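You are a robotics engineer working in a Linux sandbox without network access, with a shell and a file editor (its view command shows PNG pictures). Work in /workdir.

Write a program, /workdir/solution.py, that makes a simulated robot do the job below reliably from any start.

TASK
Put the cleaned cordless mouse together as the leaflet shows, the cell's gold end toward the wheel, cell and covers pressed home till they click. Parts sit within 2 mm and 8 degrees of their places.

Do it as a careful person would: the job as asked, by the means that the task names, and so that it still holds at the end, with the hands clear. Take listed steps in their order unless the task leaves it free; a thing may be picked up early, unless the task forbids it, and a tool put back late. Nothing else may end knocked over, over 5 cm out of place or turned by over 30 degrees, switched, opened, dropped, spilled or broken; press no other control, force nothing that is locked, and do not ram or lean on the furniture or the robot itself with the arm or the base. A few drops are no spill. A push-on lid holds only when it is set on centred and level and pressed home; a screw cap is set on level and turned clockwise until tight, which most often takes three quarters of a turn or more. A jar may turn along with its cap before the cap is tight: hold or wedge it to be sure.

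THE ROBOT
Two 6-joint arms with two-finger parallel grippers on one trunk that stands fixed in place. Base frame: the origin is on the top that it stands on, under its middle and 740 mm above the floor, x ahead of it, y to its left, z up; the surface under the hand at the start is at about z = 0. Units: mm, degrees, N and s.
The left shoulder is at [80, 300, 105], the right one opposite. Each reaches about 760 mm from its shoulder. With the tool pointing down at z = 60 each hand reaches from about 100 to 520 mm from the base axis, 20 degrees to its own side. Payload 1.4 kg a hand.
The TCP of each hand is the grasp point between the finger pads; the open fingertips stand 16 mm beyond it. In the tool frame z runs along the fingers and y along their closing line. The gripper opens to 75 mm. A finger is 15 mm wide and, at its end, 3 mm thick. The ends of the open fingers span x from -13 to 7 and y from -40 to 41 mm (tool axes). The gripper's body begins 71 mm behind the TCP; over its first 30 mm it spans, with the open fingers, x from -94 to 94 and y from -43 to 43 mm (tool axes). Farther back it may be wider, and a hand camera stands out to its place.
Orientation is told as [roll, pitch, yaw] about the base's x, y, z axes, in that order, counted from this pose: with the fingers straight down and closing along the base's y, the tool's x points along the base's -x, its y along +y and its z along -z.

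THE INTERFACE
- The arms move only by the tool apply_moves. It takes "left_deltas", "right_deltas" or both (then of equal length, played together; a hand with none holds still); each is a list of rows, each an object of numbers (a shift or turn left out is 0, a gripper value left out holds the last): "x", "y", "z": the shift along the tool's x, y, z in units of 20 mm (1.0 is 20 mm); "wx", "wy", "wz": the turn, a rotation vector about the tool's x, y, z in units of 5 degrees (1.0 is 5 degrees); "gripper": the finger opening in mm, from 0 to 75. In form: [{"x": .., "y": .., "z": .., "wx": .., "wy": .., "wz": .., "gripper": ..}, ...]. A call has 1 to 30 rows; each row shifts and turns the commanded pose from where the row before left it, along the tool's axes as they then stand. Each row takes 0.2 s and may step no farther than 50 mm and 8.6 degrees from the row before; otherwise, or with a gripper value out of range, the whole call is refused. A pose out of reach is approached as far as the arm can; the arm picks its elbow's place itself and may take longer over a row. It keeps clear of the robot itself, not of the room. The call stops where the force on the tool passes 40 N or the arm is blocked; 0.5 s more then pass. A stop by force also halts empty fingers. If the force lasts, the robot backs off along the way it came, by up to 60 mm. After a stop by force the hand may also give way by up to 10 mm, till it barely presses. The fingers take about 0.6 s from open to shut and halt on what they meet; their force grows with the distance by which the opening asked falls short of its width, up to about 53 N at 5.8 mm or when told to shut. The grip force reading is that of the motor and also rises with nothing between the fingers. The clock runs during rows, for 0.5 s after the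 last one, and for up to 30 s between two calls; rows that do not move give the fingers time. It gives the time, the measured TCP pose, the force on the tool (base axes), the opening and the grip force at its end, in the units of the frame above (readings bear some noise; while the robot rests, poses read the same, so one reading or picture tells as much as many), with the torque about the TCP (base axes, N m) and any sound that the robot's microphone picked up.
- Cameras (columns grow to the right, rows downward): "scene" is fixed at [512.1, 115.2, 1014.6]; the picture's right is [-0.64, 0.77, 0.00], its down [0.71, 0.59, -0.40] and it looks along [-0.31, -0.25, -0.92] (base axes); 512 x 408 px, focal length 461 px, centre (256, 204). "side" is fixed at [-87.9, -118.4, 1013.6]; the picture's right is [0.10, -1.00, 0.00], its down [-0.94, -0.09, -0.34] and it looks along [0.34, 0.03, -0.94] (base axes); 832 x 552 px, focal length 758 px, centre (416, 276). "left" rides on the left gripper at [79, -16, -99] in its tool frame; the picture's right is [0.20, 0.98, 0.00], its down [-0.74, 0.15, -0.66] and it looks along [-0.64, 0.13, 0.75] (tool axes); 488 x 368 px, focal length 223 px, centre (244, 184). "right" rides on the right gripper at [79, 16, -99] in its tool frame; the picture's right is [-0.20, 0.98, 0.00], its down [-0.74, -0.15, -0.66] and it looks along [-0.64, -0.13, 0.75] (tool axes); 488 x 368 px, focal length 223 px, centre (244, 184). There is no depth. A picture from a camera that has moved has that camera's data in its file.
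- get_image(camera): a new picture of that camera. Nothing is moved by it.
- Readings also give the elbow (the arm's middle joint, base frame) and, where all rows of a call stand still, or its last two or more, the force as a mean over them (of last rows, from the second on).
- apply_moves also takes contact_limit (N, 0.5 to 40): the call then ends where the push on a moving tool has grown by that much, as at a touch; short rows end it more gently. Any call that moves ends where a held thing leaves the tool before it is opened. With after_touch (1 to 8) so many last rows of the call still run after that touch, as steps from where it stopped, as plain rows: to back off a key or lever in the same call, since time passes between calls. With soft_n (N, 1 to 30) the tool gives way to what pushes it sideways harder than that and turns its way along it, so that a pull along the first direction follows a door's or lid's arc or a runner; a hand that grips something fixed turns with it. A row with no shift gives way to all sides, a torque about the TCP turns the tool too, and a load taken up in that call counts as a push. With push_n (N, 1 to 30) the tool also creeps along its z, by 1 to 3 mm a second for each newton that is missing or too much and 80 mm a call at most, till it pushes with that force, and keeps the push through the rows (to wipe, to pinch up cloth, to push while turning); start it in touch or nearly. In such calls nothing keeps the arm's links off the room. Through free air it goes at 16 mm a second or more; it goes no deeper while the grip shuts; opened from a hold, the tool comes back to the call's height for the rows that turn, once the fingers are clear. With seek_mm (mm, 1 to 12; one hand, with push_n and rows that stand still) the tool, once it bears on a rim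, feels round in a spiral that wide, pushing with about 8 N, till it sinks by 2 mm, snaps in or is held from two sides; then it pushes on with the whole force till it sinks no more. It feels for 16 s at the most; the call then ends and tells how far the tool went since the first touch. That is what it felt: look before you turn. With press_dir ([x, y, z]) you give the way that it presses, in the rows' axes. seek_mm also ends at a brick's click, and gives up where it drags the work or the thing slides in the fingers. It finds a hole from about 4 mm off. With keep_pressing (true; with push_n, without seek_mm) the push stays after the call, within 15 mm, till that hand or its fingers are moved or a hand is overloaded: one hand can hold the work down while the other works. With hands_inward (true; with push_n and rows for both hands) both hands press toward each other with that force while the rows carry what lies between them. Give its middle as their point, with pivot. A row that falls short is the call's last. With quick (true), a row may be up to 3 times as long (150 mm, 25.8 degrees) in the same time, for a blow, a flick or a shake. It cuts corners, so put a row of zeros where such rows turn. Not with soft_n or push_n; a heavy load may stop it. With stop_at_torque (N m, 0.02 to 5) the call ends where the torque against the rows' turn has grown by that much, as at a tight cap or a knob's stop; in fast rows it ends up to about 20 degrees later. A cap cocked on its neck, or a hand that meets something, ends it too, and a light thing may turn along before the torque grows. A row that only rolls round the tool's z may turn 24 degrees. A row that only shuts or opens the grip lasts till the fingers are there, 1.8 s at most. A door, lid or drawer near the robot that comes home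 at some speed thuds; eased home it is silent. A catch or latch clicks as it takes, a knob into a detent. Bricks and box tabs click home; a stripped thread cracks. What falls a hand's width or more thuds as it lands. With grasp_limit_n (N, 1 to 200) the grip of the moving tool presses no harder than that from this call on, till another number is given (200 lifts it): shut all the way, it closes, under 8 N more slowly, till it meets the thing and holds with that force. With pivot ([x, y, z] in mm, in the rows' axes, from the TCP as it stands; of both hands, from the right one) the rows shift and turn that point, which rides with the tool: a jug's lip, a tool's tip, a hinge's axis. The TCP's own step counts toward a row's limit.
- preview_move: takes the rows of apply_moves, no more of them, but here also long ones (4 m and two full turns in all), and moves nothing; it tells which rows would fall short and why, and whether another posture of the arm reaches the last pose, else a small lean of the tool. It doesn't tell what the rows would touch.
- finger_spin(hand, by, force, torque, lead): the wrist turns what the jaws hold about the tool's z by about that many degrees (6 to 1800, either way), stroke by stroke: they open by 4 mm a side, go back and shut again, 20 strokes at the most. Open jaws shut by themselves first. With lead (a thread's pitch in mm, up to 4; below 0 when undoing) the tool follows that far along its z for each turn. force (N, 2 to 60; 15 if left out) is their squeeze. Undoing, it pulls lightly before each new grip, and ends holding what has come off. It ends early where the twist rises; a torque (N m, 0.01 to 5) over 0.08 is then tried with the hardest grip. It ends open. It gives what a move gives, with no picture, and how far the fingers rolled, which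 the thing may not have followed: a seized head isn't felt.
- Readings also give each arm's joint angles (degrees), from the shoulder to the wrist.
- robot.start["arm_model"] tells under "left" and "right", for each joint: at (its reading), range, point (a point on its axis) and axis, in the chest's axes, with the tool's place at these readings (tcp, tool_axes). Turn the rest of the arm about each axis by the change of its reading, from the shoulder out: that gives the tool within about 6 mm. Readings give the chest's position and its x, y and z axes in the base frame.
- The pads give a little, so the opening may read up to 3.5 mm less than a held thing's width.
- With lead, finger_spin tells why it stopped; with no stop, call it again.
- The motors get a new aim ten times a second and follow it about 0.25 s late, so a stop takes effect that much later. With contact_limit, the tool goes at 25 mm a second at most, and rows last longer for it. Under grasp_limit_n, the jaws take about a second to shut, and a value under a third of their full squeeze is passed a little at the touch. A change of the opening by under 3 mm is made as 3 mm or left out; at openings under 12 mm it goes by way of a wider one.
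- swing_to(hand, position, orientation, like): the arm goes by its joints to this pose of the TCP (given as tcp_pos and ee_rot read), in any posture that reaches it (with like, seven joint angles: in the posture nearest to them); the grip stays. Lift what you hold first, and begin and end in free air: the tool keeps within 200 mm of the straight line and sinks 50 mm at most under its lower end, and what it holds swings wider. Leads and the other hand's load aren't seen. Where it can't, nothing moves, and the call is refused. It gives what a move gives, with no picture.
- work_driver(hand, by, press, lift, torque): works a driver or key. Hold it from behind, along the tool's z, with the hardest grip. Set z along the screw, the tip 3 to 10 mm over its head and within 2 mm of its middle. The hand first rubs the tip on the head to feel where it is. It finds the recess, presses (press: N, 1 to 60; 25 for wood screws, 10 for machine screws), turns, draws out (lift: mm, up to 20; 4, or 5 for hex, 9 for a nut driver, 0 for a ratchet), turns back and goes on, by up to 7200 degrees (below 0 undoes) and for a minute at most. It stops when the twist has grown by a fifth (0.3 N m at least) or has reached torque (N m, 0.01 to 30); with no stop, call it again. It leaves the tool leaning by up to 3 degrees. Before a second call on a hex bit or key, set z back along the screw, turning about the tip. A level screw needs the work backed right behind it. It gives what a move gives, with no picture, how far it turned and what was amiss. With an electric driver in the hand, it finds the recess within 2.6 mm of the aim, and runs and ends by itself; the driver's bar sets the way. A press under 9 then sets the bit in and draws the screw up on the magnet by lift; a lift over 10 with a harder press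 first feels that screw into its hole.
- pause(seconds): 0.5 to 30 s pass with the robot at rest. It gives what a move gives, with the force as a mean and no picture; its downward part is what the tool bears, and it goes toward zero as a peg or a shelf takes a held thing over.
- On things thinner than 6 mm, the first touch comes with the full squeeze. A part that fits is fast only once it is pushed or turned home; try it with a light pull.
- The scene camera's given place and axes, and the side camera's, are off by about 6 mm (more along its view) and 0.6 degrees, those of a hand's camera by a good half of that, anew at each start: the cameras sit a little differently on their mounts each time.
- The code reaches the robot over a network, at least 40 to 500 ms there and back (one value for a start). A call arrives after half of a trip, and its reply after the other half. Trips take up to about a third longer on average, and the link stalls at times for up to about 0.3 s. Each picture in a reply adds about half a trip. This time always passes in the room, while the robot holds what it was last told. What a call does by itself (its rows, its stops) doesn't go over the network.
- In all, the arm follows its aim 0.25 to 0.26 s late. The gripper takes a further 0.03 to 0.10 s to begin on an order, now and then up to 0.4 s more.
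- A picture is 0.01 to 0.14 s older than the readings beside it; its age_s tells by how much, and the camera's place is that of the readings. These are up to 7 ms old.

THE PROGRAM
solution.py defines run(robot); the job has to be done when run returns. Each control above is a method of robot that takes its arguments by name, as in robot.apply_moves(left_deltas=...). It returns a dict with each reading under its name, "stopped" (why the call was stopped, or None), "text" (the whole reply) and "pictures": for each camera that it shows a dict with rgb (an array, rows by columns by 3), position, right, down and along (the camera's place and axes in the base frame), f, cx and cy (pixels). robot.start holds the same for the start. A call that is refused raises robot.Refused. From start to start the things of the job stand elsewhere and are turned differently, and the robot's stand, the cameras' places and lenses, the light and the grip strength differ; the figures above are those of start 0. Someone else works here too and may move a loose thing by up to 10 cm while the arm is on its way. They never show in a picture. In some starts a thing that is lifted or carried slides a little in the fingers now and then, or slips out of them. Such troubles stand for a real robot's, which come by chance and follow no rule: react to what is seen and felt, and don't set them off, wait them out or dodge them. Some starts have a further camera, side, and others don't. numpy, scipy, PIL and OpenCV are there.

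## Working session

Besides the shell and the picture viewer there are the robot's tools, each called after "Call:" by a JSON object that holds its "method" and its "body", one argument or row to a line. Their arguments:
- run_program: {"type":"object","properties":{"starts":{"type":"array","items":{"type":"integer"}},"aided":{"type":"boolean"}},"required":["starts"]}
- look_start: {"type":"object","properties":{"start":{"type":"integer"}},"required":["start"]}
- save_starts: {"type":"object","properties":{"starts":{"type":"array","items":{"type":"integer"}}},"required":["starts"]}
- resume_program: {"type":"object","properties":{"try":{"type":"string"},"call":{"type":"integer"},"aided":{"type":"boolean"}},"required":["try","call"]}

Start 0 reads:
time: 0.0
left_tcp_pos: [394.1, 293.4, 115.8]
left_ee_rot: [-0.7, 1.2, 0.4]
left_force: [-0.3, 0.3, -0.3]
left_torque: [0.01, 0.01, 0.01]
left_grip_width: 75.0
left_grip_force: 0.1
left_joint angles: [0.7, 24.9, 0.0, 76.5, 79.8, 89.3, 1.1]
left_elbow: [191.1, 297.8, 345.1]
right_tcp_pos: [397.8, -293.8, 121.0]
right_ee_rot: [0.6, 1.2, -0.3]
right_force: [-0.3, 1.1, -0.1]
right_torque: [0.01, 0.0, 0.02]
right_grip_width: 75.0
right_grip_force: 0.1
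right_joint angles: [0.6, 25.9, 0.0, 73.8, 81.5, 89.4, 0.9]
right_elbow: [194.9, -299.2, 343.0]
chest position: [0.0, 0.1, 105.1]
chest axes: [[1.0, 0.0, 0.0], [0.0, 1.0, 0.0], [0.0, 0.0, 1.0]]
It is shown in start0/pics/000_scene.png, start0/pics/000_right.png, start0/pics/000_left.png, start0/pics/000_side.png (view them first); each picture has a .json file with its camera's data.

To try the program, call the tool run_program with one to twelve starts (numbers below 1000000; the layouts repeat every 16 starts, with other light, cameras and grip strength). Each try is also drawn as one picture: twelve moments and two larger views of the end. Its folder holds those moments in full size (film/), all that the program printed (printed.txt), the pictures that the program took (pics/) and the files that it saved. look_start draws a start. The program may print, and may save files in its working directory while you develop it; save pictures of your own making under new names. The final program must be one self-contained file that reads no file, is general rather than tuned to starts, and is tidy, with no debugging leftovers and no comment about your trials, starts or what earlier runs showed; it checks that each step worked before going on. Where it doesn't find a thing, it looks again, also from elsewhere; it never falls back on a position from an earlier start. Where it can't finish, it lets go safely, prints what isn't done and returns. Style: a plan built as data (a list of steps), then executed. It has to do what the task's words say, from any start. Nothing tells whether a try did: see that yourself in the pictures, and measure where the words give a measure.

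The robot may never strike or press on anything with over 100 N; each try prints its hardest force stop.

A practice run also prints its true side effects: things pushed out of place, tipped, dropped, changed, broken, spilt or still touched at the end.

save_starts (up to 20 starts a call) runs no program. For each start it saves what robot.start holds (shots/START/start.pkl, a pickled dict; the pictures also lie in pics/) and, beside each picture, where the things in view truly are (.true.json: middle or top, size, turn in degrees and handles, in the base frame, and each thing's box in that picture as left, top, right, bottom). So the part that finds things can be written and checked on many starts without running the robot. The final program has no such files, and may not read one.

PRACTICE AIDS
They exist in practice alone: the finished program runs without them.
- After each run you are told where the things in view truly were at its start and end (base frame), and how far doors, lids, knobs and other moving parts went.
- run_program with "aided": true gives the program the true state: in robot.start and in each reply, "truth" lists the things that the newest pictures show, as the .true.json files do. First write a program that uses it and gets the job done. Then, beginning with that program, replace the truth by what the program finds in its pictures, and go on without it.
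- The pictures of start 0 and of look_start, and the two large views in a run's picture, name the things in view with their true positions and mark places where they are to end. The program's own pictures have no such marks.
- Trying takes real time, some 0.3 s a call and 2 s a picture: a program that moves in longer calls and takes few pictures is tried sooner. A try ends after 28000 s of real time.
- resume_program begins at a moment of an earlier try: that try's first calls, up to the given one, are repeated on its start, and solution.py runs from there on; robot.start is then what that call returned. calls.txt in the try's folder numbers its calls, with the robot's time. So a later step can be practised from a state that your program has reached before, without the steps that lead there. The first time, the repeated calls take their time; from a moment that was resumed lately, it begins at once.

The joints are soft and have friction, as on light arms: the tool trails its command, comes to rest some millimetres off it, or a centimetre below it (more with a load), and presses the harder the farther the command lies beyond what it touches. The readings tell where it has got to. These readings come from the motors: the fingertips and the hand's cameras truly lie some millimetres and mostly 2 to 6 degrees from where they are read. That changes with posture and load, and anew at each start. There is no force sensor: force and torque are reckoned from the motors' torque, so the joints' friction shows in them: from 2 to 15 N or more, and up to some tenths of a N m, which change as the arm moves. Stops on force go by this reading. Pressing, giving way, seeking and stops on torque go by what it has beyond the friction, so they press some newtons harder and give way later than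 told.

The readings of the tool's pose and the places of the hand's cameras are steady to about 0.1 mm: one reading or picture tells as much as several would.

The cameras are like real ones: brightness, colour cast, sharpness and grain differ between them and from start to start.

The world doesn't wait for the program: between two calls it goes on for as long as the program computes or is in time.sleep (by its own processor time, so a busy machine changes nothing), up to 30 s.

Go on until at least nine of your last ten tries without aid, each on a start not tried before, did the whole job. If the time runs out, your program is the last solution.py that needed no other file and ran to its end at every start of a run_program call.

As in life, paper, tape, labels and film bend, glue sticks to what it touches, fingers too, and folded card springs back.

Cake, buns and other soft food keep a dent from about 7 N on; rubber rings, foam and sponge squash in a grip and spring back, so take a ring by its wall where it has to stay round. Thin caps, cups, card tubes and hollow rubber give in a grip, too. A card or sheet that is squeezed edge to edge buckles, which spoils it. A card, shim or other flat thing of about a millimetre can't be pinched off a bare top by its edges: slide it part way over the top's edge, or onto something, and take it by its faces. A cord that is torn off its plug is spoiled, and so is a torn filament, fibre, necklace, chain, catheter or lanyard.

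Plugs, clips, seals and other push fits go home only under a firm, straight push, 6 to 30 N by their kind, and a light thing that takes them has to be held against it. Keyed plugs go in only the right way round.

```bash
cd /workdir; ls -laR . | head -60; cat start0/pics/*.json; nproc; free -g; python3 -V; pip list 2>/dev/null | head -50
```

```text
.:
total 16
drwxr-xr-x  4 agent agent 4096 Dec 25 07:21 .
drwxr-xr-x 22 root  root  4096 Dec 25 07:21 ..
drwxr-xr-x  2 agent agent 4096 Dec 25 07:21 pics
drwxr-xr-x  3 agent agent 4096 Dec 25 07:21 start0

./pics:
total 8
drwxr-xr-x 2 agent agent 4096 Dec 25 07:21 .
drwxr-xr-x 4 agent agent 4096 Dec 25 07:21 ..

./start0:
total 12
drwxr-xr-x 3 agent agent 4096 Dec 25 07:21 .
drwxr-xr-x 4 agent agent 4096 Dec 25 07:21 ..
drwxr-xr-x 2 agent agent 4096 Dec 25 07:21 pics

./start0/pics:
total 1296
drwxr-xr-x 2 agent agent   4096 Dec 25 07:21 .
drwxr-xr-x 3 agent agent   4096 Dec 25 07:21 ..
-rw-r--r-- 1 agent agent    195 Jan  1  1970 000_left.json
-rw-r--r-- 1 agent agent 212586 Jan  1  1970 000_left.png
-rw-r--r-- 1 agent agent    197 Jan  1  1970 000_right.json
-rw-r--r-- 1 agent agent 219055 Jan  1  1970 000_right.png
-rw-r--r-- 1 agent agent    196 Jan  1  1970 000_scene.json
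-rw-r--r-- 1 agent agent 307721 Jan  1  1970 000_scene.png
-rw-r--r-- 1 agent agent    197 Jan  1  1970 000_side.json
-rw-r--r-- 1 agent agent 553793 Jan  1  1970 000_side.png
{"position": [317.0, 277.6, 218.0], "right": [-0.2112, 0.9775, -0.0068], "down": [0.7492, 0.1662, 0.641], "along": [0.6277, 0.1303, -0.7675], "f": 222.8, "cx": 244.0, "cy": 184.0, "age_s": 0.019}{"position": [319.8, -277.6, 222.6], "right": [0.2078, 0.9782, 0.0079], "down": [0.7505, -0.1646, 0.6401], "along": [0.6274, -0.1272, -0.7683], "f": 222.8, "cx": 244.0, "cy": 184.0, "age_s": 0.016}{"position": [512.1, 115.2, 1014.6], "right": [-0.6382, 0.7699, 0.0], "down": [0.7067, 0.5858, -0.3968], "along": [-0.3055, -0.2532, -0.9179], "f": 460.9, "cx": 256.0, "cy": 204.0, "age_s": 0.118}{"position": [-87.9, -118.4, 1013.6], "right": [0.0982, -0.9952, 0.0], "down": [-0.9351, -0.0923, -0.3421], "along": [0.3404, 0.0336, -0.9397], "f": 758.3, "cx": 416.0, "cy": 276.0, "age_s": 0.109}2
               total        used        free      shared  buff/cache   available
Mem:               3           0           3           0           0           3
Swap:              0           0           0
Python 3.13.15
```

View /workdir/start0/pics/000_scene.png

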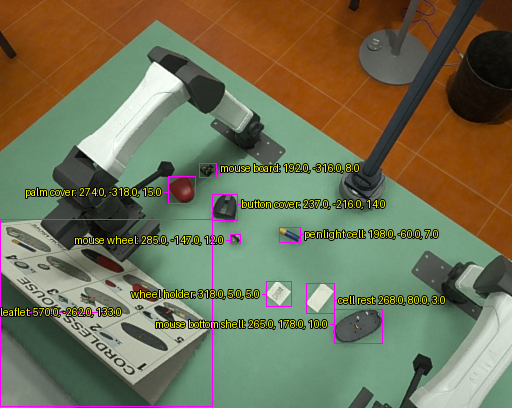

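View /workdir/start0/pics/000_side.png

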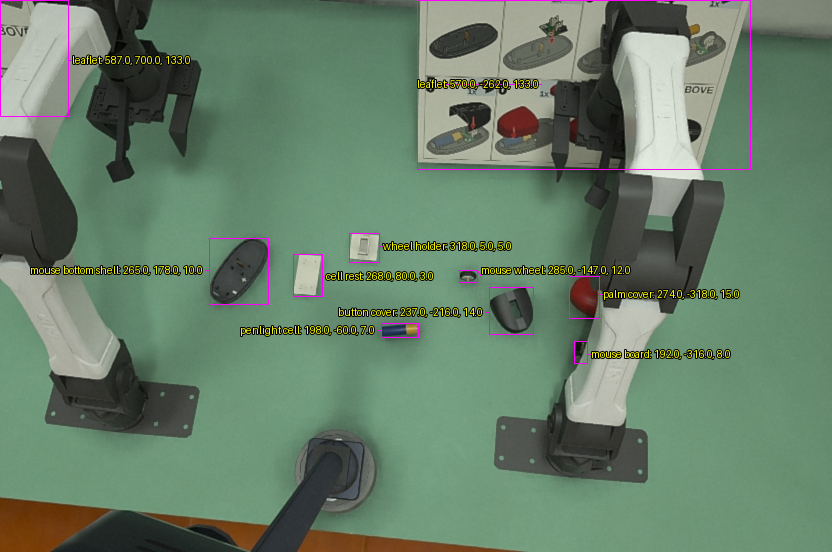

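View /workdir/start0/pics/000_left.png

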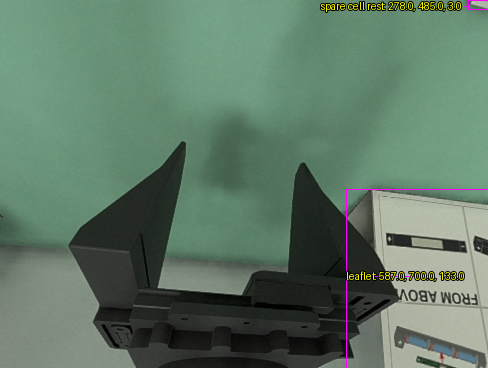

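View /workdir/start0/pics/000_right.png

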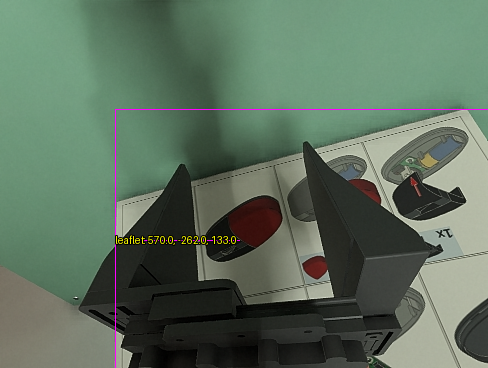

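Call:
{"method": "save_starts", "body": {
  "starts": [0,1,2,3,4,5,6,7,8,9,10,11,12,13,14,15]
}}

```text
shots/0: start.pkl, pics/000_scene.true.json, pics/000_right.true.json, pics/000_left.true.json, pics/000_side.true.json
shots/1: start.pkl, pics/000_scene.true.json, pics/000_right.true.json, pics/000_left.true.json, pics/000_side.true.json
shots/2: start.pkl, pics/000_scene.true.json, pics/000_right.true.json, pics/000_left.true.json, pics/000_side.true.json
shots/3: start.pkl, pics/000_scene.true.json, pics/000_right.true.json, pics/000_left.true.json, pics/000_side.true.json
shots/4: start.pkl, pics/000_scene.true.json, pics/000_right.true.json, pics/000_left.true.json, pics/000_side.true.json
start 5: the simulator could not run this start; take another
shots/6: start.pkl, pics/000_scene.true.json, pics/000_right.true.json, pics/000_left.true.json, pics/000_side.true.json
shots/7: start.pkl, pics/000_scene.true.json, pics/000_right.true.json, pics/000_left.true.json, pics/000_side.true.json
shots/8: start.pkl, pics/000_scene.true.json, pics/000_right.true.json, pics/000_left.true.json, pics/000_side.true.json
shots/9: start.pkl, pics/000_scene.true.json, pics/000_right.true.json, pics/000_left.true.json, pics/000_side.true.json
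shots/10: start.pkl, pics/000_scene.true.json, pics/000_right.true.json, pics/000_left.true.json, pics/000_side.true.json
shots/11: start.pkl, pics/000_scene.true.json, pics/000_right.true.json, pics/000_left.true.json, pics/000_side.true.json
shots/12: start.pkl, pics/000_scene.true.json, pics/000_right.true.json, pics/000_left.true.json, pics/000_side.true.json
shots/13: start.pkl, pics/000_scene.true.json, pics/000_right.true.json, pics/000_left.true.json, pics/000_side.true.json
shots/14: start.pkl, pics/000_scene.true.json, pics/000_right.true.json, pics/000_left.true.json, pics/000_side.true.json
shots/15: start.pkl, pics/000_scene.true.json, pics/000_right.true.json, pics/000_left.true.json, pics/000_side.true.json
```

```bash
cd /workdir; ls -R shots/0; cat shots/0/pics/000_scene.true.json; echo; cat shots/0/pics/000_side.true.json; echo; python3 -c "
import pickle
d=pickle.load(open('shots/0/start.pkl','rb'))
for k,v in d.items():
    if k=='pictures':
        for c,p in v.items(): print(c,{kk:(vv if kk!='rgb' else vv.shape) for kk,vv in p.items()})
    else: print(k,repr(v))
"; python3 -c "
import numpy,scipy,cv2,PIL;print(numpy.__version__,scipy.__version__,cv2.__version__,PIL.__version__)"; which gcc g++ cc; python3 -c "import matplotlib"; python3 -c "import torch"; python3 -c "import sklearn"
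```

```text
shots/0:
pics
start.pkl

shots/0/pics:
000_left.json
000_left.png
000_left.true.json
000_right.json
000_right.png
000_right.true.json
000_scene.json
000_scene.png
000_scene.true.json
000_side.json
000_side.png
000_side.true.json
{"time_s": 0.0, "things": [{"name": "mouse bottom shell", "centre": [265.0, 178.0, 10.0], "size": [54.0, 108.0, 19.0], "yaw": -116.0, "tilt": 0, "foot_top_z": [0.0, 19.0], "box": [334, 309, 382, 343]}, {"name": "mouse board", "centre": [192.0, -316.0, 8.0], "size": [30.0, 30.0, 16.0], "yaw": -93.0, "tilt": 0, "foot_top_z": [0.0, 16.0], "box": [199, 163, 216, 177]}, {"name": "mouse wheel", "centre": [285.0, -147.0, 12.0], "size": [17.0, 24.0, 24.0], "yaw": 2.0, "tilt": 0, "foot_top_z": [0.0, 24.0], "box": [230, 234, 240, 243]}, {"name": "penlight cell", "centre": [198.0, -60.0, 7.0], "size": [14.0, 50.0, 14.0], "yaw": -169.0, "tilt": 0, "foot_top_z": [0.0, 14.0], "box": [279, 227, 300, 242]}, {"name": "button cover", "centre": [237.0, -216.0, 14.0], "size": [54.0, 54.0, 29.0], "yaw": 116.0, "tilt": 0, "foot_top_z": [0.0, 29.0], "box": [212, 194, 237, 220]}, {"name": "palm cover", "centre": [274.0, -318.0, 15.0], "size": [54.0, 54.0, 29.0], "yaw": 163.0, "tilt": 0, "foot_top_z": [0.0, 29.0], "box": [168, 176, 195, 203]}, {"name": "leaflet", "centre": [570.0, -262.0, 133.0], "size": [420.0, 193.0, 265.0], "yaw": -87.0, "tilt": 0, "foot_top_z": [0.0, 265.0], "box": [0, 219, 212, 406]}, {"name": "spare cell rest", "centre": [278.0, 485.0, 3.0], "size": [76.0, 36.0, 7.0], "yaw": -90.0, "tilt": 0, "foot_top_z": [0.0, 7.0]}, {"name": "cell rest", "centre": [268.0, 80.0, 3.0], "size": [32.0, 60.0, 6.0], "yaw": -90.0, "tilt": 0, "foot_top_z": [0.0, 6.0], "box": [306, 283, 334, 313]}, {"name": "wheel holder", "centre": [318.0, 5.0, 5.0], "size":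 [40.0, 40.0, 10.0], "yaw": -90.0, "tilt": 0, "foot_top_z": [0.0, 10.0], "box": [266, 281, 291, 306]}, {"name": "leaflet", "centre": [587.0, 700.0, 133.0], "size": [420.0, 193.0, 265.0], "yaw": -90.0, "tilt": 0, "foot_top_z": [0.0, 265.0]}]}
{"time_s": 0.0, "things": [{"name": "mouse bottom shell", "centre": [265.0, 178.0, 10.0], "size": [54.0, 108.0, 19.0], "yaw": -116.0, "tilt": 0, "foot_top_z": [0.0, 19.0], "box": [209, 238, 268, 304]}, {"name": "mouse board", "centre": [192.0, -316.0, 8.0], "size": [30.0, 30.0, 16.0], "yaw": -93.0, "tilt": 0, "foot_top_z": [0.0, 16.0], "box": [574, 341, 587, 363]}, {"name": "mouse wheel", "centre": [285.0, -147.0, 12.0], "size": [17.0, 24.0, 24.0], "yaw": 2.0, "tilt": 0, "foot_top_z": [0.0, 24.0], "box": [459, 270, 477, 282]}, {"name": "penlight cell", "centre": [198.0, -60.0, 7.0], "size": [14.0, 50.0, 14.0], "yaw": -169.0, "tilt": 0, "foot_top_z": [0.0, 14.0], "box": [381, 323, 418, 337]}, {"name": "button cover", "centre": [237.0, -216.0, 14.0], "size": [54.0, 54.0, 29.0], "yaw": 116.0, "tilt": 0, "foot_top_z": [0.0, 29.0], "box": [489, 287, 533, 334]}, {"name": "palm cover", "centre": [274.0, -318.0, 15.0], "size": [54.0, 54.0, 29.0], "yaw": 163.0, "tilt": 0, "foot_top_z": [0.0, 29.0], "box": [569, 276, 599, 318]}, {"name": "leaflet", "centre": [570.0, -262.0, 133.0], "size": [420.0, 193.0, 265.0], "yaw": -87.0, "tilt": 0, "foot_top_z": [0.0, 265.0], "box": [417, 0, 750, 169]}, {"name": "spare cell rest", "centre": [278.0, 485.0, 3.0], "size": [76.0, 36.0, 7.0], "yaw": -90.0, "tilt": 0, "foot_top_z": [0.0, 7.0]}, {"name": "cell rest", "centre": [268.0, 80.0, 3.0], "size": [32.0, 60.0, 6.0], "yaw": -90.0, "tilt": 0, "foot_top_z": [0.0, 6.0], "box": [293, 254, 322, 296]}, {"name": "wheel holder", "centre": [318.0, 5.0, 5.0], "size":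 [40.0, 40.0, 10.0], "yaw": -90.0, "tilt": 0, "foot_top_z": [0.0, 10.0], "box": [349, 233, 379, 262]}, {"name": "leaflet", "centre": [587.0, 700.0, 133.0], "size": [420.0, 193.0, 265.0], "yaw": -90.0, "tilt": 0, "foot_top_z": [0.0, 265.0], "box": [0, 0, 68, 116]}]}
stopped None
text 'time: 0.0\nleft_tcp_pos: [394.1, 293.4, 115.8]\nleft_ee_rot: [-0.7, 1.2, 0.4]\nleft_force: [-0.3, 0.3, -0.3]\nleft_torque: [0.01, 0.01, 0.01]\nleft_grip_width: 75.0\nleft_grip_force: 0.1\nleft_joint angles: [0.7, 24.9, 0.0, 76.5, 79.8, 89.3, 1.1]\nleft_elbow: [191.1, 297.8, 345.1]\nright_tcp_pos: [397.8, -293.8, 121.0]\nright_ee_rot: [0.6, 1.2, -0.3]\nright_force: [-0.3, 1.1, -0.1]\nright_torque: [0.01, 0.0, 0.02]\nright_grip_width: 75.0\nright_grip_force: 0.1\nright_joint angles: [0.6, 25.9, 0.0, 73.8, 81.5, 89.4, 0.9]\nright_elbow: [194.9, -299.2, 343.0]\nchest position: [0.0, 0.1, 105.1]\nchest axes: [[1.0, 0.0, 0.0], [0.0, 1.0, 0.0], [0.0, 0.0, 1.0]]'
time 0.0
left_tcp_pos [394.1, 293.4, 115.8]
left_ee_rot [-0.7, 1.2, 0.4]
left_force [-0.3, 0.3, -0.3]
left_torque [0.01, 0.01, 0.01]
left_grip_width 75.0
left_grip_force 0.1
left_joint angles [0.7, 24.9, 0.0, 76.5, 79.8, 89.3, 1.1]
left_elbow [191.1, 297.8, 345.1]
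right_tcp_pos [397.8, -293.8, 121.0]
right_ee_rot [0.6, 1.2, -0.3]
right_force [-0.3, 1.1, -0.1]
right_torque [0.01, 0.0, 0.02]
right_grip_width 75.0
right_grip_force 0.1
right_joint angles [0.6, 25.9, 0.0, 73.8, 81.5, 89.4, 0.9]
right_elbow [194.9, -299.2, 343.0]
chest position [0.0, 0.1, 105.1]
chest axes [[1.0, 0.0, 0.0], [0.0, 1.0, 0.0], [0.0, 0.0, 1.0]]
scene {'position': array([ 512.1,  115.2, 1014.6]), 'right': array([-0.6382,  0.7699,  0.    ]), 'down': array([ 0.7067,  0.5858, -0.3968]), 'along': array([-0.3055, -0.2532, -0.9179]), 'f': 460.9, 'cx': 256.0, 'cy': 204.0, 'age_s': 0.118, 'rgb': (408, 512, 3)}
right {'position': array([ 319.8, -277.6,  222.6]), 'right': array([0.2078, 0.9782, 0.0079]), 'down': array([ 0.7505, -0.1646,  0.6401]), 'along': array([ 0.6274, -0.1272, -0.7683]), 'f': 222.8, 'cx': 244.0, 'cy': 184.0, 'age_s': 0.016, 'rgb': (368, 488, 3)}
left {'position': array([317. , 277.6, 218. ]), 'right': array([-0.2112,  0.9775, -0.0068]), 'down': array([0.7492, 0.1662, 0.641 ]), 'along': array([ 0.6277,  0.1303, -0.7675]), 'f': 222.8, 'cx': 244.0, 'cy': 184.0, 'age_s': 0.019, 'rgb': (368, 488, 3)}
side {'position': array([ -87.9, -118.4, 1013.6]), 'right': array([ 0.0982, -0.9952,  0.    ]), 'down': array([-0.9351, -0.0923, -0.3421]), 'along': array([ 0.3404,  0.0336, -0.9397]), 'f': 758.3, 'cx': 416.0, 'cy': 276.0, 'age_s': 0.109, 'rgb': (552, 832, 3)}
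arm_model {'left': {'at': [0.65, 24.87, 0.0, 76.45, 79.82, 89.28, 1.08], 'range': [[-148.0, 173.0], [-88.0, 118.0], [0.0, 0.0], [2.0, 175.0], [-88.0, 88.0], [2.0, 178.0], [-118.0, 118.0]], 'point': [[60.0, 300.0, -40.9], [80.0, 299.7, 0.0], [80.0, 299.7, 0.0], [191.0, 298.5, 239.6], [443.0, 295.6, 250.3], [481.0, 295.2, 175.5], [440.8, 295.2, 141.0]], 'axis': [[0.0, 0.0, -1.0], [0.0114, 0.9999, 0.0], [0.0, 0.0, 0.0], [0.0114, 0.9999, 0.0], [0.0114, 0.9999, 0.0], [0.9997, -0.0114, -0.0199], [0.02, 0.0123, 0.9997]], 'slides': [False, False, False, False, False, False, False], 'tcp': [394.2, 293.3, 10.9], 'tool_axes': [[-0.9998, -0.0075, 0.0201], [-0.0078, 0.9999, -0.0121], [-0.02, -0.0123, -0.9997]]}, 'right': {'at': [0.62, 25.89, 0.0, 73.83, 81.48, 89.36, 0.94], 'range': [[-148.0, 173.0], [-88.0, 118.0], [0.0, 0.0], [2.0, 175.0], [-88.0, 88.0], [2.0, 178.0], [-118.0, 118.0]], 'point': [[60.0, -300.0, -40.9], [80.0, -299.8, 0.0], [80.0, -299.8, 0.0], [195.3, -298.5, 237.5], [446.9, -295.8, 255.3], [484.8, -295.4, 180.5], [444.6, -295.5, 146.0]], 'axis': [[0.0, 0.0, 1.0], [-0.0108, 0.9999, 0.0], [0.0, 0.0, 0.0], [-0.0108, 0.9999, 0.0], [-0.0108, 0.9999, 0.0], [-0.9997, -0.0108, 0.0211], [-0.0212, 0.011, -0.9997]], 'slides': [False, False, False, False, False, False, False], 'tcp': [397.8, -293.8, 16.0], 'tool_axes': [[-0.9998, 0.0056, 0.0212], [0.0058, 0.9999, 0.0108], [-0.0212, 0.011, -0.9997]]}}
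2.3.5 1.16.1 4.12.0 12.3.0which: no gcc in (/usr/local/sbin:/usr/local/bin:/usr/sbin:/usr/bin:/sbin:/bin)
which: no g++ in (/usr/local/sbin:/usr/local/bin:/usr/sbin:/usr/bin:/sbin:/bin)
which: no cc in (/usr/local/sbin:/usr/local/bin:/usr/sbin:/usr/bin:/sbin:/bin)
Traceback (most recent call last):
  File "<string>", line 1, in <module>
    import matplotlib
ModuleNotFoundError: No module named 'matplotlib'
Traceback (most recent call last):
  File "<string>", line 1, in <module>
    import torch
ModuleNotFoundError: No module named 'torch'
Traceback (most recent call last):
  File "<string>", line 1, in <module>
    import sklearn
ModuleNotFoundError: No module named 'sklearn'
```

```bash
cd /workdir; python3 -c "
import json,pickle,glob,os
for s in range(16):
    if not os.path.exists(f'shots/{s}'): continue
    d=pickle.load(open(f'shots/{s}/start.pkl','rb'))
    print('== start',s,{c:(p['rgb'].shape[:2],p['f'],list(p['position'].round())) if c in('scene','side') else (p['rgb'].shape[:2],p['f']) for c,p in d['pictures'].items()}.__str__().replace('np.float64',''))
    print(d['left_tcp_pos'],d['right_tcp_pos'],d['arm_model']['left']['point'][0],d['arm_model']['right']['point'][0],d['chest position'])
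    t=json.load(open(f'shots/{s}/pics/000_scene.true.json'))
    for th in t['things']: print('   ',th['name'],th['centre'],th['size'],th['yaw'],th['tilt'])
"
mkdir -p w; python3 -c "
import cv2,numpy as np,os
ims=[]
for s in range(16):
    f=f'shots/{s}/pics/000_scene.png'
    im=cv2.imread(f) if os.path.exists(f) else np.zeros((408,512,3),np.uint8)
    im=cv2.resize(im,(512,408)); cv2.putText(im,str(s),(5,20),0,0.7,(0,255,255),2);ims.append(im)
cv2.imwrite('w/scenes.png',np.vstack([np.hstack(ims[i*4:i*4+4]) for i in range(4)]))
"
```

```text
== start 0 {'scene': ((408, 512), 460.9, [(512.0), (115.0), (1015.0)]), 'right': ((368, 488), 222.8), 'left': ((368, 488), 222.8), 'side': ((552, 832), 758.3, [(-88.0), (-118.0), (1014.0)])}
[394.1, 293.4, 115.8] [397.8, -293.8, 121.0] [60.0, 300.0, -40.9] [60.0, -300.0, -40.9] [0.0, 0.1, 105.1]
    mouse bottom shell [265.0, 178.0, 10.0] [54.0, 108.0, 19.0] -116.0 0
    mouse board [192.0, -316.0, 8.0] [30.0, 30.0, 16.0] -93.0 0
    mouse wheel [285.0, -147.0, 12.0] [17.0, 24.0, 24.0] 2.0 0
    penlight cell [198.0, -60.0, 7.0] [14.0, 50.0, 14.0] -169.0 0
    button cover [237.0, -216.0, 14.0] [54.0, 54.0, 29.0] 116.0 0
    palm cover [274.0, -318.0, 15.0] [54.0, 54.0, 29.0] 163.0 0
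    leaflet [570.0, -262.0, 133.0] [420.0, 193.0, 265.0] -87.0 0
    spare cell rest [278.0, 485.0, 3.0] [76.0, 36.0, 7.0] -90.0 0
    cell rest [268.0, 80.0, 3.0] [32.0, 60.0, 6.0] -90.0 0
    wheel holder [318.0, 5.0, 5.0] [40.0, 40.0, 10.0] -90.0 0
    leaflet [587.0, 700.0, 133.0] [420.0, 193.0, 265.0] -90.0 0
== start 1 {'scene': ((408, 512), 511.1, [(99.0), (-246.0), (930.0)]), 'right': ((368, 488), 222.8), 'left': ((368, 488), 222.8), 'side': ((552, 832), 758.3, [(-497.0), (-902.0), (1179.0)])}
[397.8, 293.5, 113.5] [397.7, -293.3, 121.6] [60.0, 300.0, -40.9] [60.0, -300.0, -40.9] [0.0, -0.2, 104.8]
    mouse bottom shell [414.0, 114.0, 10.0] [54.0, 108.0, 19.0] 15.0 0
    mouse board [235.0, 119.0, 8.0] [30.0, 30.0, 16.0] -179.0 0
    mouse wheel [265.0, -25.0, 12.0] [17.0, 24.0, 24.0] 175.0 0
    penlight cell [231.0, 351.0, 7.0] [14.0, 50.0, 14.0] -73.0 0
    button cover [376.0, -58.0, 14.0] [54.0, 54.0, 29.0] 5.0 0
    palm cover [173.0, -168.0, 15.0] [54.0, 54.0, 29.0] -126.0 0
    wheel holder [318.0, 205.0, 5.0] [40.0, 40.0, 10.0] -90.0 0
    cell rest [268.0, 280.0, 3.0] [32.0, 60.0, 6.0] -90.0 0
    leaflet [606.0, 52.0, 133.0] [420.0, 193.0, 265.0] -94.0 0
    scorched cell [279.0, 685.0, 13.0] [64.0, 18.0, 18.0] -90.0 4
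    spare cell rest [278.0, 685.0, 3.0] [76.0, 36.0, 7.0] -90.0 0
== start 2 {'scene': ((408, 512), 455.9, [(-10.0), (231.0), (980.0)]), 'right': ((368, 488), 222.8), 'left': ((368, 488), 222.8), 'side': ((552, 832), 758.3, [(-439.0), (756.0), (1436.0)])}
[398.1, 292.9, 113.6] [397.4, -293.0, 122.3] [60.0, 300.0, -40.9] [60.0, -300.0, -40.9] [-0.1, -0.0, 104.9]
    mouse bottom shell [354.0, -154.0, 10.0] [54.0, 108.0, 19.0] -46.0 0
    mouse board [162.0, 19.0, 8.0] [30.0, 30.0, 16.0] -104.0 0
    mouse wheel [189.0, 176.0, 12.0] [17.0, 24.0, 24.0] 12.0 0
    penlight cell [49.0, -79.0, 7.0] [14.0, 50.0, 14.0] 7.0 0
    button cover [314.0, -258.0, 14.0] [54.0, 54.0, 29.0] -168.0 0
    palm cover [171.0, -345.0, 15.0] [54.0, 54.0, 29.0] -121.0 0
    leaflet [567.0, -209.0, 133.0] [420.0, 193.0, 265.0] -91.0 0
    scorched cell [279.0, 485.0, 13.0] [64.0, 18.0, 18.0] -90.0 4
    spare cell rest [278.0, 485.0, 3.0] [76.0, 36.0, 7.0] -90.0 0
    cell rest [268.0, 80.0, 3.0] [32.0, 60.0, 6.0] -90.0 0
    wheel holder [318.0, 5.0, 5.0] [40.0, 40.0, 10.0] -90.0 0
    pack cover [278.0, 700.0, 20.0] [215.0, 34.0, 23.0] -90.0 0
    battery pack shell [278.0, 700.0, 16.0] [260.0, 34.0, 31.0] -90.0 0
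    leaflet [587.0, 700.0, 133.0] [420.0, 193.0, 265.0] -90.0 0
== start 3 {'scene': ((408, 512), 394.0, [(36.0), (-36.0), (976.0)]), 'right': ((368, 488), 222.8), 'left': ((368, 488), 222.8), 'side': ((552, 832), 758.3, [(366.0), (-1015.0), (734.0)])}
[397.3, 293.3, 113.4] [398.7, -294.0, 121.6] [60.0, 300.0, -40.9] [60.0, -300.0, -40.9] [-0.1, -0.0, 105.0]
    mouse bottom shell [278.0, 72.0, 10.0] [54.0, 108.0, 19.0] -178.0 0
    mouse board [208.0, -94.0, 8.0] [30.0, 30.0, 16.0] 15.0 0
    mouse wheel [166.0, 41.0, 12.0] [17.0, 24.0, 24.0] 65.0 0
    penlight cell [383.0, 21.0, 7.0] [14.0, 50.0, 14.0] -104.0 0
    button cover [357.0, -104.0, 14.0] [54.0, 54.0, 29.0] -161.0 0
    palm cover [285.0, -233.0, 15.0] [54.0, 54.0, 29.0] 48.0 0
    wheel holder [318.0, 205.0, 5.0] [40.0, 40.0, 10.0] -90.0 0
    cell rest [268.0, 280.0, 3.0] [32.0, 60.0, 6.0] -90.0 0
    leaflet [596.0, 17.0, 133.0] [420.0, 193.0, 265.0] -96.0 0
    scorched cell [279.0, 685.0, 13.0] [64.0, 18.0, 18.0] -90.0 4
    spare cell rest [278.0, 685.0, 3.0] [76.0, 36.0, 7.0] -90.0 0
== start 4 {'scene': ((408, 512), 446.9, [(177.0), (103.0), (981.0)]), 'right': ((368, 488), 222.8), 'left': ((368, 488), 222.8), 'side': ((552, 832), 758.3, [(-284.0), (-384.0), (684.0)])}
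[398.2, 293.3, 113.2] [399.0, -293.5, 121.5] [60.0, 300.0, -40.9] [60.0, -300.0, -40.9] [0.1, 0.0, 104.9]
    mouse bottom shell [232.0, -50.0, 10.0] [54.0, 108.0, 19.0] 178.0 0
    mouse board [167.0, 295.0, 8.0] [30.0, 30.0, 16.0] 85.0 0
    mouse wheel [191.0, 83.0, 12.0] [17.0, 24.0, 24.0] 69.0 0
    penlight cell [321.0, 42.0, 7.0] [14.0, 50.0, 14.0] -95.0 0
    button cover [332.0, -63.0, 14.0] [54.0, 54.0, 29.0] 149.0 0
    palm cover [280.0, -232.0, 15.0] [54.0, 54.0, 29.0] -111.0 0
    wheel holder [318.0, 205.0, 5.0] [40.0, 40.0, 10.0] -90.0 0
    cell rest [268.0, 280.0, 3.0] [32.0, 60.0, 6.0] -90.0 0
    leaflet [550.0, -4.0, 133.0] [420.0, 193.0, 265.0] -98.0 0
    scorched cell [279.0, 685.0, 13.0] [64.0, 18.0, 18.0] -90.0 4
    spare cell rest [278.0, 685.0, 3.0] [76.0, 36.0, 7.0] -90.0 0
== start 6 {'scene': ((408, 512), 448.6, [(6.0), (-10.0), (987.0)]), 'right': ((368, 488), 222.8), 'left': ((368, 488), 222.8), 'side': ((552, 832), 758.3, [(-634.0), (1112.0), (952.0)])}
[397.8, 293.6, 112.7] [398.0, -293.8, 121.4] [60.0, 300.0, -40.9] [60.0, -300.0, -40.9] [0.0, 0.1, 105.0]
    mouse bottom shell [370.0, 165.0, 10.0] [54.0, 108.0, 19.0] 8.0 0
    mouse board [123.0, 96.0, 8.0] [30.0, 30.0, 16.0] -6.0 0
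    mouse wheel [272.0, -113.0, 12.0] [17.0, 24.0, 24.0] -92.0 0
    penlight cell [289.0, 78.0, 7.0] [14.0, 50.0, 14.0] -71.0 0
    button cover [131.0, -97.0, 14.0] [54.0, 54.0, 29.0] 95.0 0
    palm cover [290.0, -215.0, 15.0] [54.0, 54.0, 29.0] -53.0 0
    wheel holder [268.0, 155.0, 5.0] [40.0, 40.0, 10.0] -90.0 0
    cell rest [218.0, 230.0, 3.0] [32.0, 60.0, 6.0] -90.0 0
    leaflet [539.0, -46.0, 133.0] [420.0, 193.0, 265.0] -87.0 0
    scorched cell [229.0, 635.0, 13.0] [64.0, 18.0, 18.0] -90.0 4
    spare cell rest [228.0, 635.0, 3.0] [76.0, 36.0, 7.0] -90.0 0
== start 7 {'scene': ((408, 512), 473.7, [(34.0), (228.0), (982.0)]), 'right': ((368, 488), 222.8), 'left': ((368, 488), 222.8), 'side': ((552, 832), 739.1, [(575.0), (-292.0), (855.0)])}
[398.9, 293.2, 112.3] [398.7, -294.1, 120.8] [60.0, 300.0, -40.9] [60.0, -300.0, -40.9] [0.1, -0.1, 104.9]
    mouse bottom shell [205.0, -246.0, 10.0] [54.0, 108.0, 19.0] 57.0 0
    mouse board [188.0, 162.0, 8.0] [30.0, 30.0, 16.0] -103.0 0
    mouse wheel [192.0, -40.0, 12.0] [17.0, 24.0, 24.0] 97.0 0
    penlight cell [280.0, 48.0, 7.0] [14.0, 50.0, 14.0] 66.0 0
    button cover [114.0, 6.0, 14.0] [54.0, 54.0, 29.0] -133.0 0
    palm cover [368.0, 0.0, 15.0] [54.0, 54.0, 29.0] 179.0 0
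    wheel holder [268.0, 205.0, 5.0] [40.0, 40.0, 10.0] -90.0 0
    cell rest [218.0, 280.0, 3.0] [32.0, 60.0, 6.0] -90.0 0
    leaflet [557.0, 70.0, 133.0] [420.0, 193.0, 265.0] -91.0 0
    scorched cell [229.0, 685.0, 13.0] [64.0, 18.0, 18.0] -90.0 4
    spare cell rest [228.0, 685.0, 3.0] [76.0, 36.0, 7.0] -90.0 0
== start 8 {'scene': ((408, 512), 462.2, [(9.0), (-75.0), (972.0)]), 'right': ((368, 488), 222.8), 'left': ((368, 488), 222.8), 'side': ((552, 832), 758.3, [(-634.0), (-1290.0), (1563.0)])}
[397.6, 293.6, 113.6] [399.0, -294.1, 121.5] [60.0, 300.0, -40.9] [60.0, -300.0, -40.9] [0.1, -0.1, 105.0]
    mouse bottom shell [204.0, -49.0, 10.0] [54.0, 108.0, 19.0] 173.0 0
    mouse board [461.0, 182.0, 8.0] [30.0, 30.0, 16.0] 124.0 0
    mouse wheel [323.0, 61.0, 12.0] [17.0, 24.0, 24.0] -102.0 0
    penlight cell [374.0, 159.0, 7.0] [14.0, 50.0, 14.0] 10.0 0
    button cover [168.0, 212.0, 14.0] [54.0, 54.0, 29.0] -113.0 0
    palm cover [308.0, -151.0, 15.0] [54.0, 54.0, 29.0] 135.0 0
    cell rest [268.0, 230.0, 3.0] [32.0, 60.0, 6.0] -90.0 0
    wheel holder [318.0, 155.0, 5.0] [40.0, 40.0, 10.0] -90.0 0
    leaflet [599.0, 23.0, 133.0] [420.0, 193.0, 265.0] -91.0 0
    scorched cell [279.0, 635.0, 13.0] [64.0, 18.0, 18.0] -90.0 4
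    spare cell rest [278.0, 635.0, 3.0] [76.0, 36.0, 7.0] -90.0 0
== start 9 {'scene': ((408, 512), 426.1, [(-18.0), (35.0), (956.0)]), 'right': ((368, 488), 222.8), 'left': ((368, 488), 222.8), 'side': ((552, 832), 758.3, [(-184.0), (-588.0), (1089.0)])}
[397.7, 292.8, 116.7] [397.5, -293.0, 124.1] [60.0, 300.0, -40.9] [60.0, -300.0, -40.9] [0.1, -0.0, 105.0]
    mouse bottom shell [161.0, -16.0, 10.0] [54.0, 108.0, 19.0] -100.0 0
    mouse board [341.0, 29.0, 8.0] [30.0, 30.0, 16.0] -15.0 0
    mouse wheel [255.0, 158.0, 12.0] [17.0, 24.0, 24.0] 88.0 0
    penlight cell [346.0, 290.0, 7.0] [14.0, 50.0, 14.0] 20.0 0
    button cover [359.0, 118.0, 14.0] [54.0, 54.0, 29.0] -3.0 0
    palm cover [207.0, -126.0, 15.0] [54.0, 54.0, 29.0] -36.0 0
    wheel holder [318.0, 205.0, 5.0] [40.0, 40.0, 10.0] -90.0 0
    cell rest [268.0, 280.0, 3.0] [32.0, 60.0, 6.0] -90.0 0
    leaflet [586.0, 52.0, 133.0] [420.0, 193.0, 265.0] -79.0 0
    scorched cell [279.0, 685.0, 13.0] [64.0, 18.0, 18.0] -90.0 4
    spare cell rest [278.0, 685.0, 3.0] [76.0, 36.0, 7.0] -90.0 0
== start 10 {'scene': ((408, 512), 375.9, [(58.0), (51.0), (1027.0)]), 'right': ((368, 488), 222.8), 'left': ((368, 488), 222.8), 'side': ((552, 832), 758.3, [(-246.0), (-583.0), (1136.0)])}
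[398.1, 293.4, 112.2] [398.4, -293.3, 121.1] [60.0, 300.0, -40.9] [60.0, -300.0, -40.9] [0.1, 0.2, 105.1]
    mouse bottom shell [149.0, -34.0, 10.0] [54.0, 108.0, 19.0] -164.0 0
    mouse board [354.0, 133.0, 8.0] [30.0, 30.0, 16.0] 162.0 0
    mouse wheel [301.0, 23.0, 12.0] [17.0, 24.0, 24.0] 137.0 0
    penlight cell [139.0, 321.0, 7.0] [14.0, 50.0, 14.0] 174.0 0
    button cover [81.0, 135.0, 14.0] [54.0, 54.0, 29.0] -135.0 0
    palm cover [245.0, -75.0, 15.0] [54.0, 54.0, 29.0] -160.0 0
    wheel holder [318.0, 205.0, 5.0] [40.0, 40.0, 10.0] -90.0 0
    cell rest [268.0, 280.0, 3.0] [32.0, 60.0, 6.0] -90.0 0
    leaflet [575.0, 33.0, 133.0] [420.0, 193.0, 265.0] -87.0 0
    scorched cell [279.0, 685.0, 13.0] [64.0, 18.0, 18.0] -90.0 4
    spare cell rest [278.0, 685.0, 3.0] [76.0, 36.0, 7.0] -90.0 0
== start 11 {'scene': ((408, 512), 560.5, [(-248.0), (-163.0), (1289.0)]), 'right': ((368, 488), 222.8), 'left': ((368, 488), 222.8), 'side': ((552, 832), 758.3, [(-253.0), (488.0), (646.0)])}
[397.0, 293.2, 112.4] [398.2, -294.2, 121.1] [60.0, 300.0, -40.9] [60.0, -300.0, -40.9] [-0.1, -0.1, 104.9]
    mouse bottom shell [189.0, -41.0, 10.0] [54.0, 108.0, 19.0] -84.0 0
    mouse board [120.0, -230.0, 8.0] [30.0, 30.0, 16.0] -122.0 0
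    mouse wheel [216.0, -214.0, 12.0] [17.0, 24.0, 24.0] -62.0 0
    penlight cell [338.0, 15.0, 7.0] [14.0, 50.0, 14.0] -51.0 0
    button cover [327.0, -147.0, 14.0] [54.0, 54.0, 29.0] -126.0 0
    palm cover [167.0, -375.0, 15.0] [54.0, 54.0, 29.0] -140.0 0
    cell rest [218.0, 130.0, 3.0] [32.0, 60.0, 6.0] -90.0 0
    wheel holder [268.0, 55.0, 5.0] [40.0, 40.0, 10.0] -90.0 0
    leaflet [535.0, -33.0, 133.0] [420.0, 193.0, 265.0] -79.0 0
    scorched cell [229.0, 535.0, 13.0] [64.0, 18.0, 18.0] -90.0 4
    spare cell rest [228.0, 535.0, 3.0] [76.0, 36.0, 7.0] -90.0 0
== start 12 {'scene': ((408, 512), 535.8, [(-81.0), (157.0), (959.0)]), 'right': ((368, 488), 222.8), 'left': ((368, 488), 222.8), 'side': ((552, 832), 758.3, [(-185.0), (-421.0), (808.0)])}
[397.0, 293.8, 105.5] [397.9, -293.8, 126.1] [60.0, 300.0, -40.9] [60.0, -300.0, -40.9] [-0.2, -0.1, 105.0]
    mouse bottom shell [158.0, 21.0, 10.0] [54.0, 108.0, 19.0] -129.0 0
    mouse board [187.0, 141.0, 8.0] [30.0, 30.0, 16.0] -171.0 0
    mouse wheel [248.0, 134.0, 12.0] [17.0, 24.0, 24.0] 124.0 0
    penlight cell [162.0, 260.0, 7.0] [14.0, 50.0, 14.0] -97.0 0
    button cover [333.0, 106.0, 14.0] [54.0, 54.0, 29.0] 156.0 0
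    palm cover [61.0, -121.0, 15.0] [54.0, 54.0, 29.0] -156.0 0
    wheel holder [268.0, 255.0, 5.0] [40.0, 40.0, 10.0] -90.0 0
    cell rest [218.0, 330.0, 3.0] [32.0, 60.0, 6.0] -90.0 0
    leaflet [499.0, 14.0, 133.0] [420.0, 193.0, 265.0] -94.0 0
== start 13 {'scene': ((408, 512), 395.9, [(-1.0), (-106.0), (1001.0)]), 'right': ((368, 488), 222.8), 'left': ((368, 488), 222.8), 'side': ((552, 832), 629.5, [(480.0), (435.0), (846.0)])}
[398.3, 293.9, 115.7] [398.3, -293.8, 123.6] [60.0, 300.0, -40.9] [60.0, -300.0, -40.9] [0.1, 0.0, 105.0]
    mouse bottom shell [255.0, -35.0, 10.0] [54.0, 108.0, 19.0] -25.0 0
    mouse board [341.0, -147.0, 8.0] [30.0, 30.0, 16.0] 43.0 0
    mouse wheel [348.0, 104.0, 12.0] [17.0, 24.0, 24.0] 159.0 0
    penlight cell [215.0, 322.0, 7.0] [14.0, 50.0, 14.0] -58.0 0
    button cover [127.0, -182.0, 14.0] [54.0, 54.0, 29.0] -8.0 0
    palm cover [291.0, -232.0, 15.0] [54.0, 54.0, 29.0] -136.0 0
    wheel holder [268.0, 155.0, 5.0] [40.0, 40.0, 10.0] -90.0 0
    cell rest [218.0, 230.0, 3.0] [32.0, 60.0, 6.0] -90.0 0
    leaflet [525.0, 37.0, 133.0] [420.0, 193.0, 265.0] -96.0 0
    scorched cell [229.0, 635.0, 13.0] [64.0, 18.0, 18.0] -90.0 4
    spare cell rest [228.0, 635.0, 3.0] [76.0, 36.0, 7.0] -90.0 0
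== start 14 {'scene': ((408, 512), 399.5, [(-62.0), (220.0), (986.0)]), 'right': ((368, 488), 222.8), 'left': ((368, 488), 222.8), 'side': ((552, 832), 758.3, [(-279.0), (821.0), (958.0)])}
[398.4, 293.4, 113.1] [398.1, -293.4, 121.8] [60.0, 300.0, -40.9] [60.0, -300.0, -40.9] [-0.0, 0.2, 104.9]
    mouse bottom shell [88.0, 131.0, 10.0] [54.0, 108.0, 19.0] 170.0 0
    mouse board [101.0, -10.0, 8.0] [30.0, 30.0, 16.0] -134.0 0
    mouse wheel [247.0, 91.0, 12.0] [17.0, 24.0, 24.0] -167.0 0
    penlight cell [284.0, -22.0, 7.0] [14.0, 50.0, 14.0] 61.0 0
    button cover [154.0, -128.0, 14.0] [54.0, 54.0, 29.0] 63.0 0
    palm cover [320.0, -112.0, 15.0] [54.0, 54.0, 29.0] -177.0 0
    cell rest [268.0, 230.0, 3.0] [32.0, 60.0, 6.0] -90.0 0
    wheel holder [318.0, 155.0, 5.0] [40.0, 40.0, 10.0] -90.0 0
    leaflet [593.0, -109.0, 133.0] [420.0, 193.0, 265.0] -94.0 0
    scorched cell [279.0, 635.0, 13.0] [64.0, 18.0, 18.0] -90.0 4
    spare cell rest [278.0, 635.0, 3.0] [76.0, 36.0, 7.0] -90.0 0
== start 15 {'scene': ((408, 512), 560.5, [(-129.0), (-391.0), (1330.0)]), 'right': ((368, 488), 222.8), 'left': ((368, 488), 222.8), 'side': ((552, 832), 758.3, [(-298.0), (484.0), (1198.0)])}
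[398.6, 293.3, 111.9] [397.7, -293.6, 120.8] [60.0, 300.0, -40.9] [60.0, -300.0, -40.9] [0.0, 0.0, 105.1]
    mouse bottom shell [180.0, -224.0, 10.0] [54.0, 108.0, 19.0] 153.0 0
    mouse board [438.0, -169.0, 8.0] [30.0, 30.0, 16.0] -7.0 0
    mouse wheel [323.0, 177.0, 12.0] [17.0, 24.0, 24.0] -68.0 0
    penlight cell [320.0, -94.0, 7.0] [14.0, 50.0, 14.0] 45.0 0
    button cover [193.0, -30.0, 14.0] [54.0, 54.0, 29.0] 56.0 0
    palm cover [295.0, -200.0, 15.0] [54.0, 54.0, 29.0] 77.0 0
    leaflet [609.0, -199.0, 133.0] [420.0, 193.0, 265.0] -84.0 0
    scorched cell [279.0, 485.0, 13.0] [64.0, 18.0, 18.0] -90.0 4
    spare cell rest [278.0, 485.0, 3.0] [76.0, 36.0, 7.0] -90.0 0
    cell rest [268.0, 80.0, 3.0] [32.0, 60.0, 6.0] -90.0 0
    wheel holder [318.0, 5.0, 5.0] [40.0, 40.0, 10.0] -90.0 0
    pack cover [278.0, 700.0, 20.0] [215.0, 34.0, 23.0] -90.0 0
    battery pack shell [278.0, 700.0, 16.0] [260.0, 34.0, 31.0] -90.0 0
    leaflet [587.0, 700.0, 133.0] [420.0, 193.0, 265.0] -90.0 0
```

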